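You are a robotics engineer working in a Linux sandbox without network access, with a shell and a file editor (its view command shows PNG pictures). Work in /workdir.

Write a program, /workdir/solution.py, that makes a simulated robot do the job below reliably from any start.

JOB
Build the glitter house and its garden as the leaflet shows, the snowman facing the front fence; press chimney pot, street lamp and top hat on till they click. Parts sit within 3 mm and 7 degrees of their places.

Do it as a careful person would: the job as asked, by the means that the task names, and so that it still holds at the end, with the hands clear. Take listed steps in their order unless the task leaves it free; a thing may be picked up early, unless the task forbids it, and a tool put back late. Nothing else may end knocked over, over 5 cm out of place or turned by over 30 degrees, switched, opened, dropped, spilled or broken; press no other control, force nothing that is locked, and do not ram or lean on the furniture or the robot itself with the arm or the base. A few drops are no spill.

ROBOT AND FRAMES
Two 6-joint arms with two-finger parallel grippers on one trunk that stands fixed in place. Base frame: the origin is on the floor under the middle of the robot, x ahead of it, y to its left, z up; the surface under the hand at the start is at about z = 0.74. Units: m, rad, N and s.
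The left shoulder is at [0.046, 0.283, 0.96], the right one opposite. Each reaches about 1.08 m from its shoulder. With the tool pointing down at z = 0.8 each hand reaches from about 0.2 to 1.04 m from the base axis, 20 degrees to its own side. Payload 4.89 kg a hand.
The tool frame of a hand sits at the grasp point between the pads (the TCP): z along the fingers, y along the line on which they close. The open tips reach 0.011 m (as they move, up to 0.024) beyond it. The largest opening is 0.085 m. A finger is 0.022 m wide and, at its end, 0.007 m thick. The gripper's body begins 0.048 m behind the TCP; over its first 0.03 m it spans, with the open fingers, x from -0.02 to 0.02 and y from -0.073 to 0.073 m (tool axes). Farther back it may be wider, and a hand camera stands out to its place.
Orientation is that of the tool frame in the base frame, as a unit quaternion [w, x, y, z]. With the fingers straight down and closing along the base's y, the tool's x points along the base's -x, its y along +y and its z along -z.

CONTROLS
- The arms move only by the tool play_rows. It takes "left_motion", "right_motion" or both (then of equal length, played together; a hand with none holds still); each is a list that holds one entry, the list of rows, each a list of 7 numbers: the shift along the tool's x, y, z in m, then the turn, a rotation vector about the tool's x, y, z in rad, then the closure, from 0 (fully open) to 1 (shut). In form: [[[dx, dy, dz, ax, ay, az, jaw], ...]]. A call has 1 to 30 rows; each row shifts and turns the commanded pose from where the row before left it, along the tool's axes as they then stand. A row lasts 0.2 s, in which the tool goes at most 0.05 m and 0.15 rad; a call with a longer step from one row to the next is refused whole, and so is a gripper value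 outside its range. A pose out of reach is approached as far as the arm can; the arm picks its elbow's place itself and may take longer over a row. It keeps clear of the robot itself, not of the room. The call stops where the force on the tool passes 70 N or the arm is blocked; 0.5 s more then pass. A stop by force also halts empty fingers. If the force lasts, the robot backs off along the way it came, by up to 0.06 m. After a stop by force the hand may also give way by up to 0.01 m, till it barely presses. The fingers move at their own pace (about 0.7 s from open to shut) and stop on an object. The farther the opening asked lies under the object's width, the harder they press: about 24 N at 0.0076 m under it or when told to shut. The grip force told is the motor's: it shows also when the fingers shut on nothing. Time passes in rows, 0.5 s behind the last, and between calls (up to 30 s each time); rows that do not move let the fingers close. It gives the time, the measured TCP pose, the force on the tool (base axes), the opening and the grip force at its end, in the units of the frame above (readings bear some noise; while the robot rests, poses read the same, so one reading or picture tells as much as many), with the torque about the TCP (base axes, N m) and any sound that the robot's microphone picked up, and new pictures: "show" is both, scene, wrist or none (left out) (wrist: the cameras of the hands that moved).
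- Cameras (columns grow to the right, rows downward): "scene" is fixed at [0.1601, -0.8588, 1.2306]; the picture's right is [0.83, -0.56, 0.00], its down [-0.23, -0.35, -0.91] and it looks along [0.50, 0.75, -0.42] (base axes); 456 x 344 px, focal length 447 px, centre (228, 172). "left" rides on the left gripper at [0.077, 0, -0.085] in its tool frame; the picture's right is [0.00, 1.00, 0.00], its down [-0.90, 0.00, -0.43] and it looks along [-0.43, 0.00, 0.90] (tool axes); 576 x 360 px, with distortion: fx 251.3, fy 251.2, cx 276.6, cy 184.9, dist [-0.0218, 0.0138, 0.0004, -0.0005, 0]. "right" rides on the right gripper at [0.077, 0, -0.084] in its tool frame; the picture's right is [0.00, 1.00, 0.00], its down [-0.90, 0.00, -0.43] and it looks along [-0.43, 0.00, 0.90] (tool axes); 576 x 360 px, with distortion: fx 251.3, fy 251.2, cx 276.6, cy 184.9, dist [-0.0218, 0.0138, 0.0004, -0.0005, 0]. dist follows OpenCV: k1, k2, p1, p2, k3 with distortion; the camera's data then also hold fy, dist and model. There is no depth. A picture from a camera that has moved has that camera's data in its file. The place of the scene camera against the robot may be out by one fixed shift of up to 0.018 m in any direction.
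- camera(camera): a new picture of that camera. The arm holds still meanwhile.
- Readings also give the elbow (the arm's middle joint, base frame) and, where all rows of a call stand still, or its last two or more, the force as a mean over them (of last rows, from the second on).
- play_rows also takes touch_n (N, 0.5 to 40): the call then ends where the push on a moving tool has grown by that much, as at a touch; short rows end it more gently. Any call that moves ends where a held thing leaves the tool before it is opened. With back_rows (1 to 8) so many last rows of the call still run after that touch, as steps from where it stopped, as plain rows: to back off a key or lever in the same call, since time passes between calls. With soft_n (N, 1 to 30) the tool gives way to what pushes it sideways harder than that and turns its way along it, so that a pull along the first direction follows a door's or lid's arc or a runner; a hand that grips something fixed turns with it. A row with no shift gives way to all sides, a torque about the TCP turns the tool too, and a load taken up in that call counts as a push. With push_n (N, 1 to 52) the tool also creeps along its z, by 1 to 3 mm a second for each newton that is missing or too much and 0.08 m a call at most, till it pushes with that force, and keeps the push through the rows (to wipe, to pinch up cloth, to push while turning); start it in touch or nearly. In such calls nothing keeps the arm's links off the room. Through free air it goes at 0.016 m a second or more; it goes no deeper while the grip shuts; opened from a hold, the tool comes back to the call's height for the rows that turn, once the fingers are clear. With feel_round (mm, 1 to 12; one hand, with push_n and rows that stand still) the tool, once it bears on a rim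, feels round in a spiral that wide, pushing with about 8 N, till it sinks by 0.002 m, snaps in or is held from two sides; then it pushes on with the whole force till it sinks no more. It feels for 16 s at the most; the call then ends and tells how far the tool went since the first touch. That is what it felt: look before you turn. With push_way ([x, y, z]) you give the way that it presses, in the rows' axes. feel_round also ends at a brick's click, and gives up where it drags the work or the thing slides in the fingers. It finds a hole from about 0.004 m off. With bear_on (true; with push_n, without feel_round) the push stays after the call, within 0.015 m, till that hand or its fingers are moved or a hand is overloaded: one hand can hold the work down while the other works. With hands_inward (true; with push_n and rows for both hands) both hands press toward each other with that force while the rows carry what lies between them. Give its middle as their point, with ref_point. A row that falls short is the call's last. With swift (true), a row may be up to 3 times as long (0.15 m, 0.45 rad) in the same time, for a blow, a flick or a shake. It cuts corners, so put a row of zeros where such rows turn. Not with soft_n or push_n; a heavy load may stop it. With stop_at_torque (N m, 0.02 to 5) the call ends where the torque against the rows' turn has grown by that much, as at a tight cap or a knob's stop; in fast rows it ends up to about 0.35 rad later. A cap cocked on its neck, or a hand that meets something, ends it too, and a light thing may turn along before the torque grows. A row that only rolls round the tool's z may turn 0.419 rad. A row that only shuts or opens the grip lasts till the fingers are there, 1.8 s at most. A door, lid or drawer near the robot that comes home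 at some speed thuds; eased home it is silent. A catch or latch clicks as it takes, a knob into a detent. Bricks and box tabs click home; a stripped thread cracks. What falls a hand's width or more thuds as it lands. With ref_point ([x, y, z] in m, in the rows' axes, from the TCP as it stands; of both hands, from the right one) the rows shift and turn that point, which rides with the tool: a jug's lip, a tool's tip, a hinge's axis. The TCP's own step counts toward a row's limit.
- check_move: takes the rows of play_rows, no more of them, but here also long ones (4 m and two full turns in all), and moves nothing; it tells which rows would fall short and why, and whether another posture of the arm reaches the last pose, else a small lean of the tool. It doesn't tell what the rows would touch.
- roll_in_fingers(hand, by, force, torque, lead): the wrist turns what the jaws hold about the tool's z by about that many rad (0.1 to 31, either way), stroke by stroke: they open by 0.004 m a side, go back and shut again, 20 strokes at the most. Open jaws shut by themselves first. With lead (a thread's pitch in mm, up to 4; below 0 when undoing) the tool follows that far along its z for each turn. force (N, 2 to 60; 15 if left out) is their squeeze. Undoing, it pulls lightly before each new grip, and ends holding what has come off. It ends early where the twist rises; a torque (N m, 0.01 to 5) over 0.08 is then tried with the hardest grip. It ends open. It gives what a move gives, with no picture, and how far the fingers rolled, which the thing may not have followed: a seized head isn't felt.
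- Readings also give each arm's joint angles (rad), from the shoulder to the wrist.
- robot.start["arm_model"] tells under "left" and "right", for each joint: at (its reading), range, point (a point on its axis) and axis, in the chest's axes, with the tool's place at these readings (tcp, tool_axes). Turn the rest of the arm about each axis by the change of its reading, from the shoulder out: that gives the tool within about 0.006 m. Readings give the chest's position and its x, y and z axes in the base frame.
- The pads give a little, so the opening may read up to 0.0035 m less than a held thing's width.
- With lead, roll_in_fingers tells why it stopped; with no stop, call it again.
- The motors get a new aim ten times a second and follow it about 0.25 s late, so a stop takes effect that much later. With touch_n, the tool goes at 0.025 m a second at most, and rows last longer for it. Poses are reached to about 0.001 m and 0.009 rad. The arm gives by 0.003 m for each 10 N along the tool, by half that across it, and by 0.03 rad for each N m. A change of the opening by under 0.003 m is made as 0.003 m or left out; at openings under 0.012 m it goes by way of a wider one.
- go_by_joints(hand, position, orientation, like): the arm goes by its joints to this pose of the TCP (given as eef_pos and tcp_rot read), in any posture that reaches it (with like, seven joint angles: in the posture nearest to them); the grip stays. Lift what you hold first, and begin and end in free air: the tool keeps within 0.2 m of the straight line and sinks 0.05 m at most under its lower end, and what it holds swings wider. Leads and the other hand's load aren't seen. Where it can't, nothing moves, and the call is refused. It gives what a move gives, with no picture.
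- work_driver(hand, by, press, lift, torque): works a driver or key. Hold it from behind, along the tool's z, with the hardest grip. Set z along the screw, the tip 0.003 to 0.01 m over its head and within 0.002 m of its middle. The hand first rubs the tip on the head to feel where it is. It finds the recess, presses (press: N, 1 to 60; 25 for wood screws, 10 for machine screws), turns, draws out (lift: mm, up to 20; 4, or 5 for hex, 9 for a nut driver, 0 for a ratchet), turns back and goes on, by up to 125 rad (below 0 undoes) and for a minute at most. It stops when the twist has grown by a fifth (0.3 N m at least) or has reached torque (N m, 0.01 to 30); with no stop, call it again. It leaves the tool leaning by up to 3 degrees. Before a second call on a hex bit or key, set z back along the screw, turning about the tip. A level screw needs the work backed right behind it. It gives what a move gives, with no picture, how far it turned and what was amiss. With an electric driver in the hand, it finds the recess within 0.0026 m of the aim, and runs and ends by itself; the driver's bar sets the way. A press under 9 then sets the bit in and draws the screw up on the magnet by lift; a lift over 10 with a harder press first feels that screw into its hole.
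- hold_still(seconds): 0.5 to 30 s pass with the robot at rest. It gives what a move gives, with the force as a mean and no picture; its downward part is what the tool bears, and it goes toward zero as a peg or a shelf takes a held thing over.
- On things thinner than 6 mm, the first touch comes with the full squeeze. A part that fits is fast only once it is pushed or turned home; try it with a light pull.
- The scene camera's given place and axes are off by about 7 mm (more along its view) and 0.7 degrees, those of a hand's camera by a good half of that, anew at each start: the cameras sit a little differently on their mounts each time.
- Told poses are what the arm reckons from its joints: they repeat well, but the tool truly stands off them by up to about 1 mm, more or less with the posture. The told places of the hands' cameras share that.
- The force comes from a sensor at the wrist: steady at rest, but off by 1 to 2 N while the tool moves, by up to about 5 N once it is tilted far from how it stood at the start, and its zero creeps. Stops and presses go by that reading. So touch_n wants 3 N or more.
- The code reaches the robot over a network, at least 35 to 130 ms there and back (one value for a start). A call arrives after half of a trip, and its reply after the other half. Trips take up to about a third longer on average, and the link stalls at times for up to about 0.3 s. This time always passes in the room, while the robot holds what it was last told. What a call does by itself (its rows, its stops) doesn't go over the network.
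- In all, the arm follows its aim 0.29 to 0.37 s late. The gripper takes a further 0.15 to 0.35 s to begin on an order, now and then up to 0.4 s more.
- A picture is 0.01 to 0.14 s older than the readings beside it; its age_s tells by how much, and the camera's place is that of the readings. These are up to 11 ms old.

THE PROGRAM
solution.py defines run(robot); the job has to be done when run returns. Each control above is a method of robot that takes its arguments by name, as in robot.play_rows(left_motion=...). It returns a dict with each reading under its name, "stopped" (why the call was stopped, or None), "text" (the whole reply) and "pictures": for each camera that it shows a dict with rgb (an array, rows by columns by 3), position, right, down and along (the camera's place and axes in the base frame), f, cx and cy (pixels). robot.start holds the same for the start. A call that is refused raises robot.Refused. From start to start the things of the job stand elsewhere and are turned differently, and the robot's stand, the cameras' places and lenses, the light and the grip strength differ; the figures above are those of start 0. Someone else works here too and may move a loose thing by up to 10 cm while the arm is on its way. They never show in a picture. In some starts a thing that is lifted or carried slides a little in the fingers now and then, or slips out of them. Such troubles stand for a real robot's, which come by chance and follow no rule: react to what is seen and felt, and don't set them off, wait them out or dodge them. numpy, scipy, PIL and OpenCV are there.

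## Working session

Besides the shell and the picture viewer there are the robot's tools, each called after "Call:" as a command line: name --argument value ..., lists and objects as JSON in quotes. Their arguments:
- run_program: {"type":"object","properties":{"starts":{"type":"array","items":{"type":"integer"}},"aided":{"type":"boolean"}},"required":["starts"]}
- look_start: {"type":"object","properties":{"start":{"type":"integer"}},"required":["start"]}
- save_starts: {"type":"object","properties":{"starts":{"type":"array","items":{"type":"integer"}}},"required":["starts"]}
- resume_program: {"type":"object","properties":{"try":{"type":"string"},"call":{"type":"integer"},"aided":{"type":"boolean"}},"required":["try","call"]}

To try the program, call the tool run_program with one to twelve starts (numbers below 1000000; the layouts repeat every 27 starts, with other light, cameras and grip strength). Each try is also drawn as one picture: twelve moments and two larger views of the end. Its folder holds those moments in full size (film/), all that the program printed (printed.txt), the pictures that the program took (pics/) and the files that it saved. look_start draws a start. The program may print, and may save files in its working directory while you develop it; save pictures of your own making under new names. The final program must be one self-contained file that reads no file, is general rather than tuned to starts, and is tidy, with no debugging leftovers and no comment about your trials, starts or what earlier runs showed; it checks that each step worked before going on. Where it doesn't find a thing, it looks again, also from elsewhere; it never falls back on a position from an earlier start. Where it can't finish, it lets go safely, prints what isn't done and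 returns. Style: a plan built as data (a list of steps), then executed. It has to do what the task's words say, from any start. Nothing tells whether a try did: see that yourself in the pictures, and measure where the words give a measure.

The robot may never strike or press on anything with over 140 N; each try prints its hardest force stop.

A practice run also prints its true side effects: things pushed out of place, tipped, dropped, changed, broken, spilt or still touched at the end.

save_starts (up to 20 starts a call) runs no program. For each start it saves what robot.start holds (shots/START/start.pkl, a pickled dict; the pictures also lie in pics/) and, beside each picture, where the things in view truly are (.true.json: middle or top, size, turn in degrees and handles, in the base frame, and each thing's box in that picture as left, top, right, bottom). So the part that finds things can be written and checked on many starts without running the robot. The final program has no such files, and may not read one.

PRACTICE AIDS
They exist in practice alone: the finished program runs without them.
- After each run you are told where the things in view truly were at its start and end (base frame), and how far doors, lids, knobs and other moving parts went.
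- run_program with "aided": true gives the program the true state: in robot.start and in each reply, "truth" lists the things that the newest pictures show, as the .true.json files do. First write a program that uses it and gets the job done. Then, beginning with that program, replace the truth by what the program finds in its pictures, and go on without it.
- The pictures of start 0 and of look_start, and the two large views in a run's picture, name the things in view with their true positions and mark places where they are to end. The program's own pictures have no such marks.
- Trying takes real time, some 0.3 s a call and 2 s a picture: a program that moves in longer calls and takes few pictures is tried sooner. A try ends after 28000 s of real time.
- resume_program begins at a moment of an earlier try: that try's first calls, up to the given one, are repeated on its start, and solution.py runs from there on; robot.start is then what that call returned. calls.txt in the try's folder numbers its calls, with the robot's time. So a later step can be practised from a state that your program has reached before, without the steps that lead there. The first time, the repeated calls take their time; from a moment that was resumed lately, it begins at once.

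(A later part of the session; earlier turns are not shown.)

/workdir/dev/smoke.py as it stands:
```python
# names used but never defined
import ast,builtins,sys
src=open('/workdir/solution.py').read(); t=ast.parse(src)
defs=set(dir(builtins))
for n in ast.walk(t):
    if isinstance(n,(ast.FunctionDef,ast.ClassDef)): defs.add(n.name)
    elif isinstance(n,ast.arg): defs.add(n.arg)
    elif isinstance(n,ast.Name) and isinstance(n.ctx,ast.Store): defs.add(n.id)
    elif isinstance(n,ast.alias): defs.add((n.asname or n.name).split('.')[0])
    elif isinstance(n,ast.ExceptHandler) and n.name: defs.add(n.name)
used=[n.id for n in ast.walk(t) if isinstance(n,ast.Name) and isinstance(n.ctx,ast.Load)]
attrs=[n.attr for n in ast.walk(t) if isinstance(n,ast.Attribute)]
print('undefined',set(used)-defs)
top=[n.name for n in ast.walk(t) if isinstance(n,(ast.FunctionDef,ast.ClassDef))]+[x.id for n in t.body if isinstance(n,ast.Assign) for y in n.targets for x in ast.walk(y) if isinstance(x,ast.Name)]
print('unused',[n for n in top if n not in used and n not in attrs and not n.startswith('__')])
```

```bash
cd /workdir; cat src/70_build.py
```

```text
# ---------------------------------------------------------------------------- keeping track

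# Views as (sideways shift, yaw, tilt), for the right hand; the left takes their mirror images.
CALIBRATION = ((0, -65, -10), (0, 0, -15), (0, 0, 22), (0, 85, 5))
SURVEY = ((0.04, -140, 15), (0.08, -12, 15), (-0.08, 12, 15), (-0.04, 140, 15))
INSPECTION = ((0, -130, 20), (-0.05, -70, 25), (0, 0, 25), (0.05, 70, 25), (0, 130, 20))
ZONES = (-0.28, 0.0, 0.28)
ASIDES = (0, 0, -45, -20, 15)

# Along x: the table's front edge, and where the clutter behind the board begins and ends.
FRONT, CLUTTER, REAR = -0.148, 0.16, 0.27
CERTAIN, SURE, LIKELY, DOUBTFUL = 0.6, 0.45, 0.3, 0.15


class Bench:
    """Knows where the parts are, by looking with whichever hand is at work."""

    def __init__(self, robot):
        self.hands = {side: Hand(robot, side) for side in ("left", "right")}
        self.hand = self.hands["left"]
        self.sides = {step.name: step.side for step in PLAN}
        self.where, self.done, self.mislaid, self.refuted = {}, set(), set(), []

    def parts(self, *without):
        return [Body(SHAPES[STEPS[name].kind], frame) for name, frame in self.where.items()
                if name not in without]

    def sights(self, views, without=None):
        bodies = FIXTURES + self.parts(without)
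        return [Sight(view, bodies) for view in views]

    def haze(self):
        """The level up to which a part may stand that has not been found."""
        return max((2 * MIDDLES[step.kind][2] for step in PLAN if step.name not in self.where), default=-1)

    def use(self, side):
        if side != self.hand.side:
            self.hand.travel(self.hand.parking(), Relief(self.parts(), self.haze()))
            self.hand = self.hands[side]

    def look(self, tools):
        """A picture from each of the tool poses that can be reached, or from above it where
        there is no room."""
        hand, relief, views = self.hand, Relief(self.parts(), self.haze()), []
        for tool in tools:
            tool = raised(tool, relief.lift([tool], hand_skin(whole_mm(hand.gap))))
            with contextlib.suppress(Trouble):
                if hand.reaches(tool):
                    hand.travel(tool, relief)
                    views.append(hand.view())
        return views

    def look_over(self, y, views, distance, spin=0):
        mirror = -self.hand.sign
        return self.look([viewing(np.array([-0.01, y + mirror * shift, 0]), mirror * (yaw + spin) * DEG,
                                  tilt * DEG, distance) for shift, yaw, tilt in views])

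    def find_plate(self):
        """Parks both hands, finds the plate and has each hand take its bearings from it."""
        for hand in self.hands.values():
            hand.move(raised(hand.aim, max(0, hand.parking()[2, 3] - hand.aim[2, 3])))
            hand.move(hand.parking())
        for x, y in ((0.58, 0), (0.5, -0.2), (0.5, 0.2), (0.66, 0)):
            around = pose([x, y, TABLE_HEIGHT - TABLE * MM])
            self.hand.move(viewing(around[:3, 3], 0, 5 * DEG, 0.42))
            score, kit = match_plate(self.hand.view(), around, 0.36, np.arange(-30, 31, 3) * DEG)
            if score > 0.5:
                break
        else:
            raise Trouble("the base plate is nowhere to be seen")
        for hand in self.hands.values():
            hand.work_in(kit)
        for side in self.hands:
            self.use(side)
            self.take_bearings()
            self.take_stock(ZONES[0 if side == "right" else 2])

    def sight_plate(self, spin, doubt):
        """Pictures of the plate, its pose in them, and the share of its rims that bear this out."""
        views = self.look_over(0, CALIBRATION, 0.23, spin)
        if not views:
            return views, pose(), 0
        matches = [match_plate(view, pose(), 0.2, np.arange(-6, 7, 2) * DEG) for view in views]
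        kit = max([(0.5, pose()), *matches], key=lambda match: match[0])[1]
        vacant = Relief(self.parts()).depth(RIM_POINTS, 1) < 3 * MM
        bare = [vacant & sight.free(sight.view.project(RIM_POINTS), sight.distance(RIM_POINTS))
                for sight in self.sights(views)]
        return views, *calibrate(views, kit, bare, doubt)

    def take_bearings(self):
        for spin in (0, 20, -20):
            views, kit, share = self.sight_plate(spin, doubt=1)
            if share > 0.8:
                self.hand.camera.white = plate_white(views, kit)
                return self.hand.work_in(kit)
            self.hand.camera.error = np.zeros(6)
        raise Trouble(f"the {self.hand.side} camera cannot make out the plate's slots")

    def check_bearings(self):
        """Has both hands follow the plate if it has been pushed aside."""
        _, kit, share = self.sight_plate(0, doubt=0)
        if share > 0.75 and abs(carry(kit, RIM_POINTS) - RIM_POINTS)[:, :2].max() > 1.5 * MM:
            for hand in self.hands.values():
                hand.work_in(raised(kit, -kit[2, 3]))

    def goal(self, step):
        place = pose(np.array(step.place) * MM, yawed(step.yaw * DEG))
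        return pose(carry(self.where[step.on], place[:3, 3])) if step.on else place

    def seats(self, step):
        """The slots, holes and pegs that the part may be sitting in or on."""
        return rack_slots(step.kind) + ([self.goal(step)] if step.on in {None, *self.where} else [])

    def loose_steps(self):
        """This hand's remaining steps, those with the most telling parts first."""
        steps = [STEPS[name] for name, side in self.sides.items()
                 if side == self.hand.side and name not in self.done]
        return sorted(steps, key=lambda step: list(KINDS).index(step.kind))

    def contradicts(self, views, name):
        """Whether the pictures show the part's place without the part. Edge on, a flat part
        shows too little to tell."""
        kind, frame, steps = STEPS[name].kind, self.where[name], np.linspace(-3, 3, 5) * MM
        if kind in PANELS:
            views = [view for view in views if abs(unit((view.eye - frame)[:3, 3]) @ frame[:3, 0]) > 0.2]
        shifts = np.array([(x, y, 0) for x in steps for y in steps])
        score, share = likeness(self.sights(views, name), kind, frame, shifts,
                                only="pale" if kind == "fence" else None)
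        return share.mean() > 0.5 and score.max() < 0.22

    def lost_steps(self):
        return [step for step in self.loose_steps() if step.name not in self.where.keys() | self.mislaid]

    def take_stock(self, near, aside=0):
        """Checks that the loose parts are still where they were, and searches for any others,
        first near a y and with the views turned aside by some degrees. A weak match is taken only
        if no better one turns up. A part that is found nowhere is mislaid till its turn comes."""
        known = [step.name for step in self.loose_steps() if step.name in self.where]
        if known:
            middle = np.mean([self.where[name][1, 3] for name in known])
            views = self.look_over(middle, [(0, 0, 10)], 0.36)
            for name in known:
                if self.contradicts(views, name):
                    near = self.where.pop(name)[1, 3]
        zones, weak = sorted(ZONES, key=lambda y: abs(y - near)), []
        for y, spin in (np.clip(near, -0.3, 0.3), 0), (zones[0], 30), (zones[1], 0), (zones[2], 0):
            if self.lost_steps():
                views = self.look_over(y, SURVEY, 0.33 - spin / 1000, spin + aside)
                weak += self.survey(views, ((FRONT, REAR if aside else CLUTTER), (y - 0.28, y + 0.26)))
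        if self.lost_steps():
            self.refuted.clear()
        for kind, found in sorted(weak, key=lambda match: -match[1].score):
            for step in [step for step in self.lost_steps() if step.kind == kind][:1]:
                self.where[step.name] = found.frame
        self.mislaid |= {step.name for step in self.lost_steps()}

    def survey(self, views, stretch):
        """Searches the pictures for the lost parts, and has a close look where in doubt.
        Yields the matches that stay weak."""
        for _ in range(3):
            scores = [(step, self.search(views, step, stretch)) for step in self.lost_steps()]
            doubtful = [step for step, score in scores if score > DOUBTFUL and not self.sure(step, score)]
            for step in doubtful:
                if (score := self.look_closely(step)) and not self.sure(step, score):
                    yield step.kind, Found(score, self.where[step.name])
                    self.refute(step)
            if not doubtful:
                return

    def sure(self, step, score):
        """Whether a match is good enough to end the search; among the clutter none is."""
        frame = self.where[step.name]
        return score > (LIKELY if racked(step.kind, frame) else SURE) and frame[0, 3] < CLUTTER

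    def refute(self, step):
        """Forgets the part's place, and leaves that place out of the next search."""
        self.refuted.append((step.kind, middle_of(step.kind, self.where.pop(step.name))))

    def likeliest(self, step, found):
        """The best of the matches that have the part resting somewhere, clear of the others."""
        kind, relief = step.kind, Relief(self.parts(step.name))

        def plausible(frame):
            known_empty = any(np.linalg.norm(middle_of(kind, frame) - place) < 25 * MM
                              for other, place in self.refuted if other == kind)
            return relief.bears(kind, frame) and not (known_empty or overlaps(kind, frame, relief.parts))

        return best_of(one for one in found if one.score > 0 and plausible(one.frame))

    def search(self, views, step, stretch):
        """Notes the likeliest place of the part in the pictures, and returns how likely it is."""
        sights, kind = self.sights(views), step.kind
        best = self.likeliest(step, (in_slot(sights, kind, seat) for seat in self.seats(step)))
        if best.score < (DOUBTFUL if kind == "fence" else SURE) or kind not in PANELS:
            spots = colour_spots(sights, kind, *stretch, 5)
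            best = self.likeliest(step, [best, *recognise(sights, kind, spots)])
        if best.score > DOUBTFUL:
            self.where[step.name] = best.frame
        return best.score

    def refit(self, sights, step, found):
        """Finds a snowman's nose and a wall's tab, and takes a flat part to stand in a slot where
        it is near one."""
        kind = step.kind
        if kind == "snowman":
            return faced(sights, found.frame)
        if kind == "side wall":
            found = righted(sights, found)
        if kind not in PANELS or tilt_of(found.frame) > 30 * DEG:
            return found
        slotted = best_of(in_slot(sights, kind, seat) for seat in self.seats(step)
                          if displacement(kind, seat, found.frame) < 12 * MM)
        return slotted if slotted.score > 0.75 * found.score else found

    def look_closely(self, step, expected=False):
        """Notes the part's pose from two close views. Returns how well they match it, or 0 if it
        is not about where it was.

        Unless it is expected in just that pose, all other ways of lying there are tried as well.
        """
        kind = step.kind
        for _ in range(3):
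            guess = self.where[step.name]
            views = self.look(viewpoints(self.hand, kind, guess, self.parts(step.name), self.haze()))
            if not views:
                break
            sights = self.sights(views, step.name)
            found = self.likeliest(step, [settled(sights, kind, guess)])
            if found.score < SURE or not (expected or racked(kind, guess)):
                x, y, _ = centre = carry(guess, key_centre(kind))
                spots = colour_spots(sights, kind, (x - 0.05, x + 0.05), (y - 0.05, y + 0.05), 1)
                spots += [centre] * all(math.dist(spot[:2], (x, y)) > 12 * MM for spot in spots)
                found = self.likeliest(step, [found, *recognise(sights, kind, spots)])
            if found.score:
                found = self.refit(sights, step, found)
            if found.score < (DOUBTFUL + 0.05 if expected else LIKELY):
                break
            self.where[step.name] = afloat(kind, found.frame)
            if displacement(kind, found.frame, guess) < 15 * MM:
                return found.score
        self.refute(step)
        return 0


# ---------------------------------------------------------------------------- building

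TRIES = 14
HOVER = 30


class Builder(Bench):
    """Carries out the steps."""

    def __init__(self, robot):
        super().__init__(robot)
        self.clicked = set()

    def seated(self, step, frame, leeway=1.0):
        goal, turns = self.goal(step), KINDS[step.kind].turns
        miss = displacement(step.kind, frame, goal)
        twist = wrapped(turns * (heading(frame) - heading(goal))) / max(turns, 1)
        tilt = 20 if step.fit.clicks else 4 * leeway if step.kind in PANELS else 6
        return miss < step.fit.slack * MM and abs(twist) < 3.2 * DEG * leeway and tilt_of(frame) < tilt * DEG

    def assign(self, step, swap):
        """Gives the step to its usual hand, or to the other if that is asked for or alone has the
        part in easy reach."""
        frame = self.where.get(step.name)
        self.sides[step.name] = max(self.hands, key=lambda side: (
            frame is None or self.hands[side].commands(step.kind, frame), (side == step.side) != swap))
        self.use(self.sides[step.name])

    def seek(self, step, troubles):
        """Picks a hand for the step and takes stock with it. After each trouble it looks
        from elsewhere, and when that does not help, the other hand has its turn."""
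        rounds, aside = divmod(troubles, len(ASIDES))
        self.assign(step, swap=rounds == 1)
        self.mislaid.discard(step.name)
        self.take_stock(self.hand.now[1, 3], ASIDES[aside])
        self.assign(step, swap=rounds == 1)

    def carry_out(self, step):
        """Works at the step till the part is seen in its place."""
        just_put, detours, troubles, score = False, 0, 0, 0
        for attempt in range(TRIES):
            try:
                if attempt % 4 == 3:
                    self.check_bearings()
                if troubles and step.on and not just_put:
                    self.redo(STEPS[step.on])
                if not just_put:
                    self.seek(step, troubles)
                if not (score := step.name in self.where and self.look_closely(step, just_put)):
                    raise Trouble("it is not where it was last seen")
                if not self.seated(step, self.where[step.name]):
                    just_put = self.advance(step, 1.5 * detours, 0.15 * troubles)
                    detours += not just_put
                elif step.fit.clicks and step.name not in self.clicked:
                    self.press_home(step)
                else:
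                    return self.done.add(step.name)
            except Trouble as trouble:
                print(f"{step.name}: {trouble}")
                self.let_go()
                just_put, troubles = False, troubles + 1
                if troubles % 3 == 0 and score < CERTAIN and step.name in self.where:
                    self.refute(step)
        raise Trouble(f"the {step.name} would not go into its place")

    def redo(self, step):
        """Looks at a finished step's part again, and puts it right if need be."""
        self.done.discard(step.name)
        self.carry_out(step)

    def advance(self, step, reluctance, whim):
        """Takes the part to its place if it can, and says so. Else it takes it to a stopover, or
        makes room round it."""
        place = Stop(0, self.goal(step), step.fit, step.aside)
        here = middle_of(step.kind, self.where[step.name])
        stops = [place, *self.stopovers(step, here, reluctance)]
        if reached := self.bring(step, stops, whim):
            return reached is place

        def distance(other):
            return math.dist(middle_of(other.kind, self.where[other.name]), here)

        def cleared_away(other):
            return (other.name in self.where and self.look_closely(other)
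                    and self.bring(other, self.stopovers(other, here, 0), whim))

        loose = [STEPS[name] for name in self.where.keys() - self.done - {step.name}]
        near = sorted((other for other in loose if distance(other) < 0.11), key=distance)
        in_the_way = (other for other in near if self.route(step, stops, whim, other.name)[1])
        if any(map(cleared_away, in_the_way)) or self.nudge(step, whim) or any(map(cleared_away, near)):
            return False
        raise Trouble("there is no room to take it")

    def nudge(self, step, whim):
        """Pushes a part that the fingers cannot get round toward free ground, if there is a way."""
        hand, frame, luck = self.hand, self.where[step.name], np.random.default_rng()
        options = pushes(hand, step.kind, frame, Relief(self.parts(step.name)))
        for _, first, way in sorted(options, key=lambda option: option[0] + whim * luck.random()):
            if hand.confirms(first):
                hand.travel(raised(first, 30 * MM), Relief(self.parts()), opening=0)
                if not hand.feel_to(first, 4 * MM):
                    hand.feel_to(shifted(first, way), 4 * MM)
                    hand.move(shifted(hand.aim, -3 * MM * unit(way)))
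                return True
        return False

    def stopovers(self, step, away_from, reluctance):
        """Free places to put the part down in, with a guess at the cost of going on from there."""
        kind, others = step.kind, self.parts(step.name)
        if kind in PANELS:
            stops = [Stop(1.5, slot, SLOT) for slot in rack_slots(kind)]
            stops += [Stop(3, frame, REST) for frame in ledge_poses(kind)]
        else:
            attitudes = [(1.5, np.eye(3)), (7, self.where[step.name][:3, :3])]
            attitudes += [(3.5, yawed(yaw * DEG) @ pitched(KINDS[kind].tilts[1] * DEG))
                          for yaw in range(0, 360, 60)]
            stops = [Stop(cost, laid(kind, spot, axes), REST)
                     for spot in Relief(others).free_spots(3) for cost, axes in attitudes]
        return sorted((stop._replace(cost=stop.cost + reluctance) for stop in stops
                       if clearance(carry(stop.frame, part_skin(kind)), others, 0.01) > 5 * MM
                       and math.dist(middle_of(kind, stop.frame), away_from) > 0.05
                       and displacement(kind, stop.frame, self.where[step.name]) > 0.05
                       and self.hand.commands(kind, stop.frame)),
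                      key=lambda stop: stop.cost)

    def route(self, step, stops, whim, *without):
        """The part's stand, the stop that costs least in all, if any, and the move to it."""
        riders = [name for name in self.done if STEPS[name].on == step.name]
        frame, others = self.where[step.name], Relief(self.parts(step.name, *riders, *without))
        for skews in ((0,), (20, -20, 35, -35))[:1 + (abs(frame[2, 2]) < 0.5)]:
            source = Stand(self.hand, step.kind, frame, others, PICK_MARGINS, skews)
            stop, move = best_route(source, stops, whim)
            if stop:
                break
        return source, stop, move

    def bring(self, step, stops, whim):
        """Takes the part to the best of the stops, and returns that stop, if any."""
        source, stop, move = self.route(step, stops, whim)
        if stop:
            held = self.pick(step, move, source.relief)
            origin = move.take.tool @ move.held
            del self.where[step.name]
            self.refuted.clear()
            try:
                there = raised(move.leave.tool @ move.held, -stop.fit.spare * MM)
                self.put(step, held, stop._replace(frame=there), move.leave)
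            except Trouble:
                if self.hand.holding:
                    back = Stop(0, origin, SLOT if racked(step.kind, origin) else REST)
                    self.put(step, held, back, move.take)
                raise
        return stop

    def pick(self, step, move, relief):
        """Grips the part. Returns its pose in the tool frame."""
        hand, take, frame = self.hand, move.take.tool, self.where[step.name]
        top = carry(frame, CORNERS[step.kind])[:, 2].max()
        rise = top + 15 * MM - carry(take, hand_skin(whole_mm(move.take.opening)))[:, 2].min()
        hand.travel(raised(take, rise), relief, opening=move.take.opening)
        if self.contradicts([hand.view()], step.name):
            raise Trouble("it has been moved")
        if hand.feel_to(take, 4 * MM) and hand.now[2, 3] > take[2, 3] + 3 * MM:
            raise Trouble("the fingers met something on their way down")
        if depth := felt_depth(step.kind, frame):
            hand.reach_down(move.width)
            take = raised(take, -depth)
        hand.open_to(move.width - KINDS[step.kind].squeeze * MM)
        miss, width = inverse(hand.now) @ take, hand.gap
        try:
            if not hand.pinches() or abs(width - move.width) > 3 * MM:
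                raise Trouble(f"the fingers closed to {whole_mm(width)} mm")
            hand.holding = True
            hand.lift_off()
        except Trouble:
            hand.open_to(move.take.opening)
            raise
        return pose(miss[:3, 3] * [1, 0, 1], turn(turn_vector(miss[:3, :3]) * [0, 1, 0])) @ move.held

    def put(self, step, held, stop, berth):
        """Carries the held part to the stop, fits it there and lets go."""
        hand = self.hand
        over = shifted(stop.frame, np.array([*stop.aside, stop.fit.depth + HOVER]) * MM)
        hand.travel(over @ inverse(held), Relief(self.parts()), carry(held, part_skin(step.kind)))
        holds = [held, *self.regauged(step.kind, held)]
        hand.clicked = False
        self.enter(holds[-1:] if stop.fit is REST else holds, stop)
        if stop.fit.clicks:
            for force in (8, 13, 18):
                if not hand.clicked:
                    hand.push(force)
            if hand.clicked:
                self.clicked.add(step.name)
        self.where[step.name] = stop.frame
        hand.open_to(berth.opening)

    def regauged(self, kind, held):
        """Yields another pose of the held part in the tool frame if the camera suggests that it has
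        shifted sideways or turned. How far it has slid down is left for the touch to tell."""
        if kind in PANELS and not by_edges(kind, held):
            return
        hand, believed = self.hand, self.hand.now @ held
        seen = seen_in_hand(self.sights([hand.view()])[0], kind, believed)
        shift = middle_of(kind, seen.frame) - middle_of(kind, believed)
        lean = angle_between(seen.frame[:3, 2], believed[:3, 2])
        if seen.score > SURE and (np.linalg.norm(shift[:2]) > 2.2 * MM or lean > 4 * DEG):
            yield inverse(hand.now) @ raised(seen.frame, -shift[2])

    def enter(self, holds, stop):
        """Lowers the held part till it is in its slot or over its peg, trying each of the ways in
        which it may lie in the hand.

        It is in when it stands well under the rim. The rim counts as high as the highest touch,
        since a part that has slid down in the fingers meets everything early.
        """
        hand, fit = self.hand, stop.fit
        aims = [stop.frame @ pose([x * MM, y * MM, 0], yawed(spin * DEG)) @ inverse(held)
                for x, y, spin in fit.probes for held in holds]
        rim, start, turns, misses = fit.depth, fit.depth + HOVER, list(range(len(aims))), {}

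        def height(aim):
            return (hand.now - aim)[2, 3] / MM

        if any(stop.aside):
            beside = shifted(aims[0], np.array([*stop.aside, 0]) * MM)
            if hand.feel_to(raised(beside, (fit.depth + 4) * MM)):
                rim = height(beside)
            start = rim + 4
            hand.move(raised(beside, start * MM), step=3 * MM)
        while turns:
            aim = aims[number := turns.pop(0)]
            hand.move(raised(aim, start * MM), step=3 * MM)
            hand.feel_to(raised(aim, -12 * MM))
            rim = max(rim, height(aim))
            if fit.feels and height(aim) > max(1.5, rim - 7):
                hand.push(8)
            if fit.feels and height(aim) > rim - 4.5:
                hand.push(10, feel_round=3)
            if fit is REST or height(aim) <= rim - 4.5:
                return
            turns[:0] = [earlier for earlier in misses if misses[earlier] <= rim - 4.5]
            misses = {n: at for n, at in {**misses, number: height(aim)}.items() if at > rim - 4.5}
            start = rim + (4 if rim > fit.depth + 12 else fit.depth + 3)
            hand.move(raised(hand.aim, (start - height(aim)) * MM), step=4 * MM)
        raise Trouble("it found no way in")

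    def press_home(self, step):
        """Presses on the part's top with the shut fingers till it clicks."""
        hand, relief = self.hand, Relief(self.parts(step.name))
        top = carry(self.where[step.name], 2 * MIDDLES[step.kind])
        tools = np.array([pose(top, tool_axes(yaw * DEG)) @ pose([0, 3 * MM, -tip_reach(0)])
                          for yaw in range(0, 360, 30)])
        berth = best_berth(hand, (relief, relief), tools, 0, (0,))
        if berth.tool is None:
            raise Trouble("there is no room to press it")
        hand.travel(raised(berth.tool, 15 * MM), Relief(self.parts()), opening=0)
        hand.clicked = False
        hand.feel_to(raised(berth.tool, -6 * MM))
        for force in (15, 25, 35, 45, 52):
            if not hand.clicked:
                hand.push(force)
        if not hand.clicked and hand.now[2, 3] > berth.tool[2, 3] + 3 * MM:
            raise Trouble("it does not go home")
        self.clicked.add(step.name)

    def let_go(self):
        """Sets down whatever the hand still holds, right where it is."""
        hand = self.hand
        with contextlib.suppress(Trouble):
            if hand.holding:
                hand.feel_to(raised(hand.aim, -0.3), 3 * MM)
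                hand.open_to(hand.gap + 10 * MM)

    def disturbed(self, stage):
        """The steps of a stage whose parts no longer look as if they were in their places.
        The tea light, walled in, can neither be seen nor get out."""
        self.use("right")
        self.check_bearings()
        views = self.look_over(0, INSPECTION, 0.27)
        for step in (step for step in stage if step.kind != "tea light"):
            sights, frame = self.sights(views, step.name), self.where[step.name]
            found = self.refit(sights, step, settled(sights, step.kind, frame))
            if found.score < DOUBTFUL or not self.seated(step, found.frame, leeway=1.8):
                yield step

    def finish(self):
        """Lets go and takes the hand out of the way."""
        self.let_go()
        self.hand.travel(self.hand.parking(), Relief(self.parts()))


def run(robot):
    builder = Builder(robot)
    try:
        builder.find_plate()
        for stage in STAGES:
            for step in stage:
                builder.carry_out(step)
            for step in list(builder.disturbed(stage)):
                builder.redo(step)
    except (Trouble, robot.Refused) as trouble:
        print(f"Stopped: {trouble}")
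    with contextlib.suppress(Trouble, robot.Refused):
        builder.finish()
    missing = [step.name for step in PLAN if step.name not in builder.done]
    print("Not done: " + ", ".join(missing) if missing else "The house and its garden are built.")
```

```bash
cd /workdir; cp -r src bak/src_045; cat dev/build.sh dev/trace.py dev/resume.py dev/slip.py; dev/build.sh; cd dev; ./py smoke.py; awk 'length>110' ../src/*.py
```

```text
#!/bin/bash
cd /workdir; cat src/[0-9]*.py "$@" > solution.py; python3 -m py_compile solution.py

import pickle, json, builtins, time, traceback
np.set_printoptions(suppress=True, linewidth=200, precision=1)
_out=open('log.txt','w'); _S=dict(n=0,calls=0,truth=[],t=0,b=None,t0=time.time())
def say(*a): builtins.print('[%d %.0f %.0f]'%(_S['calls'],_S['t'],time.time()-_S['t0']),*a,file=_out,flush=True)
def print(*a): say('PRINT',*a); builtins.print(*a)
NAMES={'side wall':'side wall','back gable':'back gable','door gable':'door gable','garden gate':'gate','picket fence':'fence','small glitter tree':'small tree','tall glitter tree':'tall tree','battery tea light':'tea light','glitter roof':'roof','snowman':'snowman','chimney pot':'chimney pot','street lamp':'street lamp','top hat':'top hat'}
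def _things(rep):
    tr=rep.get('truth'); return (tr['things'] if isinstance(tr,dict) else tr) or []
class Spy:
    def __init__(s,robot): s.r=robot; s.start=robot.start; s.Refused=robot.Refused; _S['start']=robot.start
    def __getattr__(s,k):
        def call(**a):
            rep=getattr(s.r,k)(**a); _S['calls']+=1; _S['t']=rep.get('time',_S['t']); _S['rep']=rep
            if k=='camera': _S['truth']=_things(rep)
            if rep.get('heard'): say('  heard',rep['heard'])
            st=rep.get('stopped')
            if st and 'as much as was asked' not in st: say('  stopped',st[:150])
            if k=='play_rows' and ('short' in rep['text'] or 'reach' in rep['text']): say('  text',[l[:200] for l in rep['text'].split('\n') if 'short' in l])
            return rep
        return call
def vs(kind,frame):
    h=_S['b'].hand; f=inverse(h.base)@frame; c=middle_of(kind,f); ts=[t for t in _S['truth'] if NAMES.get(t['name'])==kind]
    if not ts: return '-'
    t=min(ts,key=lambda t:np.linalg.norm(c-t['centre'])); n=max(KINDS[kind].turns,1)
    return 'err %s tilt %.1f/%.1f'%((c-t['centre'])*1000,tilt_of(f)/DEG,t['tilt'])+(' yaw %.1f'%(wrapped((heading(f)-(t['yaw']+90)*DEG)*n)/n/DEG) if KINDS[kind].turns else '')
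def short(f): return '%s t%.0f y%.0f'%(f[:3,3]*1000,tilt_of(f)/DEG,heading(f)/DEG)
def wrap(owner,name,after=None,before=None):
    old=getattr(owner,name) if not isinstance(owner,dict) else owner[name]
    def new(*a,**k):
        if before: before(*a,**k)
        r=old(*a,**k)
        if after: after(r,*a,**k)
        return r
    if isinstance(owner,dict): owner[name]=new
    else: setattr(owner,name,new)
def keep(v,h):
    b=_S['b']; _S['n']+=1; v.no=_S['n']
    pickle.dump(dict(rgb=(v.rgb*255).round().astype(np.uint8),position=v.told[:3,3],right=v.told[:3,0],down=v.told[:3,1],along=v.told[:3,2],f=v.focal[0],fy=v.focal[1],cx=v.centre[0],cy=v.centre[1],dist=v.dist,error=v.camera.error,white=v.camera.white,tool=v.tool,gap=v.gap,other=dict(base=h.base,side=h.side,where=dict(b.where),truth=_S['truth'],done=set(b.done),call=_S['calls'])),open('v%03d.pkl'%v.no,'wb'))
wrap(Hand,'view',keep)
wrap(Builder,'__init__',lambda r,b,rob:_S.update(b=b))
wrap(globals(),'calibrate',lambda r,*a:say('cal share %.2f'%r[1],short(r[0]),a[0][0].camera.error[:3]*1000))
wrap(Bench,'search',lambda r,b,views,step,*a:views and say('search v%d'%views[0].no,step.name,'%.2f'%r,short(b.where[step.name]) if step.name in b.where else None))
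wrap(Bench,'contradicts',lambda r,b,views,name:r and say('CONTRADICTS v%d'%views[0].no,name))
_sc={}
wrap(Bench,'look_closely',lambda r,b,step,*a:say('close v%d'%(_S['n']-1),step.name,*(['NONE'] if not r else ['%.2f'%r,short(b.where[step.name]),vs(step.kind,b.where[step.name])])))
wrap(globals(),'seen_in_hand',lambda r,s,kind,f:say('inhand v%d'%s.view.no,kind,'%.2f'%r.score,'moved',(middle_of(kind,r.frame)-middle_of(kind,f))*1000,'| prior',vs(kind,f),'| fit',vs(kind,r.frame)) or pickle.dump((kind,f),open('h%03d.pkl'%s.view.no,'wb')))
wrap(Builder,'pick',lambda r,b,step,m,rel:say('picked gap %.1f f %.0f'%(b.hand.gap*1000,_S['rep'][b.hand.side+'_gripper_force'])),lambda b,step,m,rel:say('move %.1f take %.1f lean %.0f open %.0f leave %.1f lean %.0f open %.0f'%(m.cost,m.take.cost,angle_between(m.take.tool[:3,2],-UP)/DEG,m.take.opening*1000,m.leave.cost,angle_between(m.leave.tool[:3,2],-UP)/DEG,m.leave.opening*1000),'to',short(m.leave.tool@m.held)))
wrap(Builder,'enter',lambda r,b,*a:_S.update(seat=None),lambda b,holds,stop:(len(holds)>1 and say('  TWO',(inverse(holds[0])@holds[1])[:3,3]*1000),_S.update(seat=stop.frame@inverse(holds[0]),seat2=stop.frame@inverse(holds[0]))))
wrap(Hand,'feel_to',lambda r,h,goal,*a,**k:(r or _S.get('seat') is not None) and say('  touch' if r else '  free',(h.now-(goal if _S.get('seat') is None else _S['seat']))[:3,3]*1000,h.force))
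wrap(Hand,'push',lambda r,h,f,**k:say('  push',f,*k,(h.now-_S['seat2'])[:3,3]*1000,h.force))
wrap(Hand,'reach_down',lambda r,h,w:say('  down',(h.now-_S['rd'])[:3,3]*1000),lambda h,w:_S.update(rd=h.now))
wrap(Builder,'nudge',lambda r,b,*a:say('NUDGE',r,short(b.hand.now)))
wrap(Hand,'confirms',lambda r,h,t:r or say('  BARRED',short(t),_S['rep']['text'][:150]))
wrap(Builder,'refit',lambda r,b,s,step,f:len(s)>2 and say('inspect',step.name,'%.2f'%r.score,b.seated(step,r.frame),short(r.frame)))
wrap(Builder,'carry_out',None,lambda b,step:(say('== STEP',step.name),pickle.dump(dict(where=b.where,done=b.done,clicked=b.clicked,side=b.hand.side,hands={s:(h.base,h.camera.error,h.camera.white,h.aim,h.jaw) for s,h in b.hands.items()},call=_S['calls'],start={k:_S['start'][k] for k in ('arm_model','chest position','chest axes')}),open('state_%s.pkl'%step.name.replace(' ','_'),'wb'))))
_mv=Hand.move
def _move(h,goal,*a,**k):
    try: _mv(h,goal,*a,**k)
    except Trouble: say('  MOVEFAIL',(h.now-goal)[:3,3]*1000,apart(h.now,goal)[1]/DEG,h.force,short(goal)); raise
Hand.move=_move
_run=run
def run(robot):
    try: _run(Spy(robot))
    except Exception: say(traceback.format_exc()); builtins.print('CRASH',traceback.format_exc()[-300:])
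    import resource; say('END',resource.getrusage(0).ru_maxrss//1024,'MB')
# usage: resume.py run "step name" [extra tail file] -> builds solution.py that resumes at this step; prints the call
import sys,pickle,base64,subprocess,os
run,step=sys.argv[1:3]
st=pickle.load(open(f'/workdir/runs/{run}/state_{step.replace(" ","_")}.pkl','rb'))
if 'start' not in st:
    d=pickle.load(open('/workdir/shots/%s/start.pkl'%run.split('start')[1],'rb')); st['start']={k:d[k] for k in ('arm_model','chest position','chest axes')}
tail='''
import base64
_ST=pickle.loads(base64.b64decode(%r))
def restored(b):
    b.where,b.done,b.clicked=_ST['where'],_ST['done'],_ST['clicked']
    for s,(base,err,white,aim,jaw) in _ST['hands'].items():
        h=b.hands[s]; h.work_in(inverse(base)); h.camera.error,h.camera.white,h.aim,h.jaw=err,white,aim,jaw
    b.hand=b.hands[_ST['side']]; _S['calls']=_ST['call']
    for k,v in _ST.get('extra',{}).items(): setattr(b,k,v)
Builder.find_plate=restored
_run2=run
def run(robot):
    robot.start.update(_ST['start']); _run2(robot)
_co=Builder.carry_out
class _Enough(Exception): pass
def _carry(b,step):
    if step.name not in b.done: _co(b,step)
    if step.name==%r: raise _Enough()
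Builder.carry_out=_carry
'''%(base64.b64encode(pickle.dumps(st)).decode(),os.environ.get('UNTIL',''))
open('/tmp/tail.py','w').write(tail)
subprocess.run(['/workdir/dev/build.sh','dev/trace.py','/tmp/tail.py',*sys.argv[3:]],check=True)
print('call',st['call'])

# experiment: every part slips out of the fingers once, at a random moment; failed steps are skipped
_rng=np.random.default_rng()
_D=dict(rows=None,had=set())
SHARE=0.45
class Hopeless(Exception): pass
def _after_pick_arm(b,step,m,rel):
    _D['rows']=None
    if step.name not in _D['had'] and step.name==_D.get('cur'):
        _D['had'].add(step.name)
        if _rng.random()<SHARE: _D['rows']=int(_rng.integers(5,36)); _D['name']=step.name
wrap(Builder,'pick',None,_after_pick_arm)
wrap(Builder,'enter',None,lambda *a:_D.update(rows=None))
_play=Hand.play
def _slipping(h,poses,**o):
    if _D['rows'] is None or not h.holding: return _play(h,poses,**o)
    if len(poses)<=_D['rows'] or o:
        _D['rows']=max(0,_D['rows']-len(poses)); return _play(h,poses,**o)
    n=_D['rows']; _D['rows']=None; poses=(poses+[poses[-1]]*4)[:n+4]
    if n>20: _play(h,poses[:n-10]); poses=poses[n-10:]; n=10
    m=h.motion(poses); rows=m[h.side+'_motion'][0]
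    for r in rows[max(0,n-2):]: r[6]=float(np.clip(1-(h.gap+0.004)/FULL_GAP,0,1))
    rep=h.robot.play_rows(**m); h.read(rep); h.aim=h.now if rep['stopped'] else poses[-1]
    h.read(h.robot.play_rows(**h.motion([h.aim]*4))); h.read(h.robot.play_rows(**h.motion([h.aim]*3)))
    say('SLIP',_D['name'],short(poses[min(n,len(poses)-1)]),'still held' if h.pinches() else '')
    h.check_hold(); raise Trouble('slid')
Hand.play=_slipping
_co0=Builder.carry_out
def _co1(b,step):
    top=_D.get('cur') is None
    if not top: return _co0(b,step)
    _D['cur']=step.name; _D['miss']=0
    try:
        if step.on and step.on not in b.done or step.name=='roof' and len(b.done)<5: say('SKIPPED',step.name)
        else: _co0(b,step)
    except (Trouble,Hopeless) as e: say('FAILED',step.name,e); builtins.print('FAILED',step.name)
    _D['cur']=None
Builder.carry_out=_co1
_dist=Builder.disturbed
Builder.disturbed=lambda b,stage:_dist(b,stage) if all(s.name in b.done for s in stage) else []
_print=print
def print(*a):
    say('PRINT',*a); (':' in a[0] and 'Not done' not in a[0]) or builtins.print(*a)
    _D['miss']=_D.get('miss',0)+1 if 'last seen' in a[0] or 'no room' in a[0] else 0
    if _D['miss']>3: raise Hopeless('hopeless')
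undefined set()
unused ['run']
```

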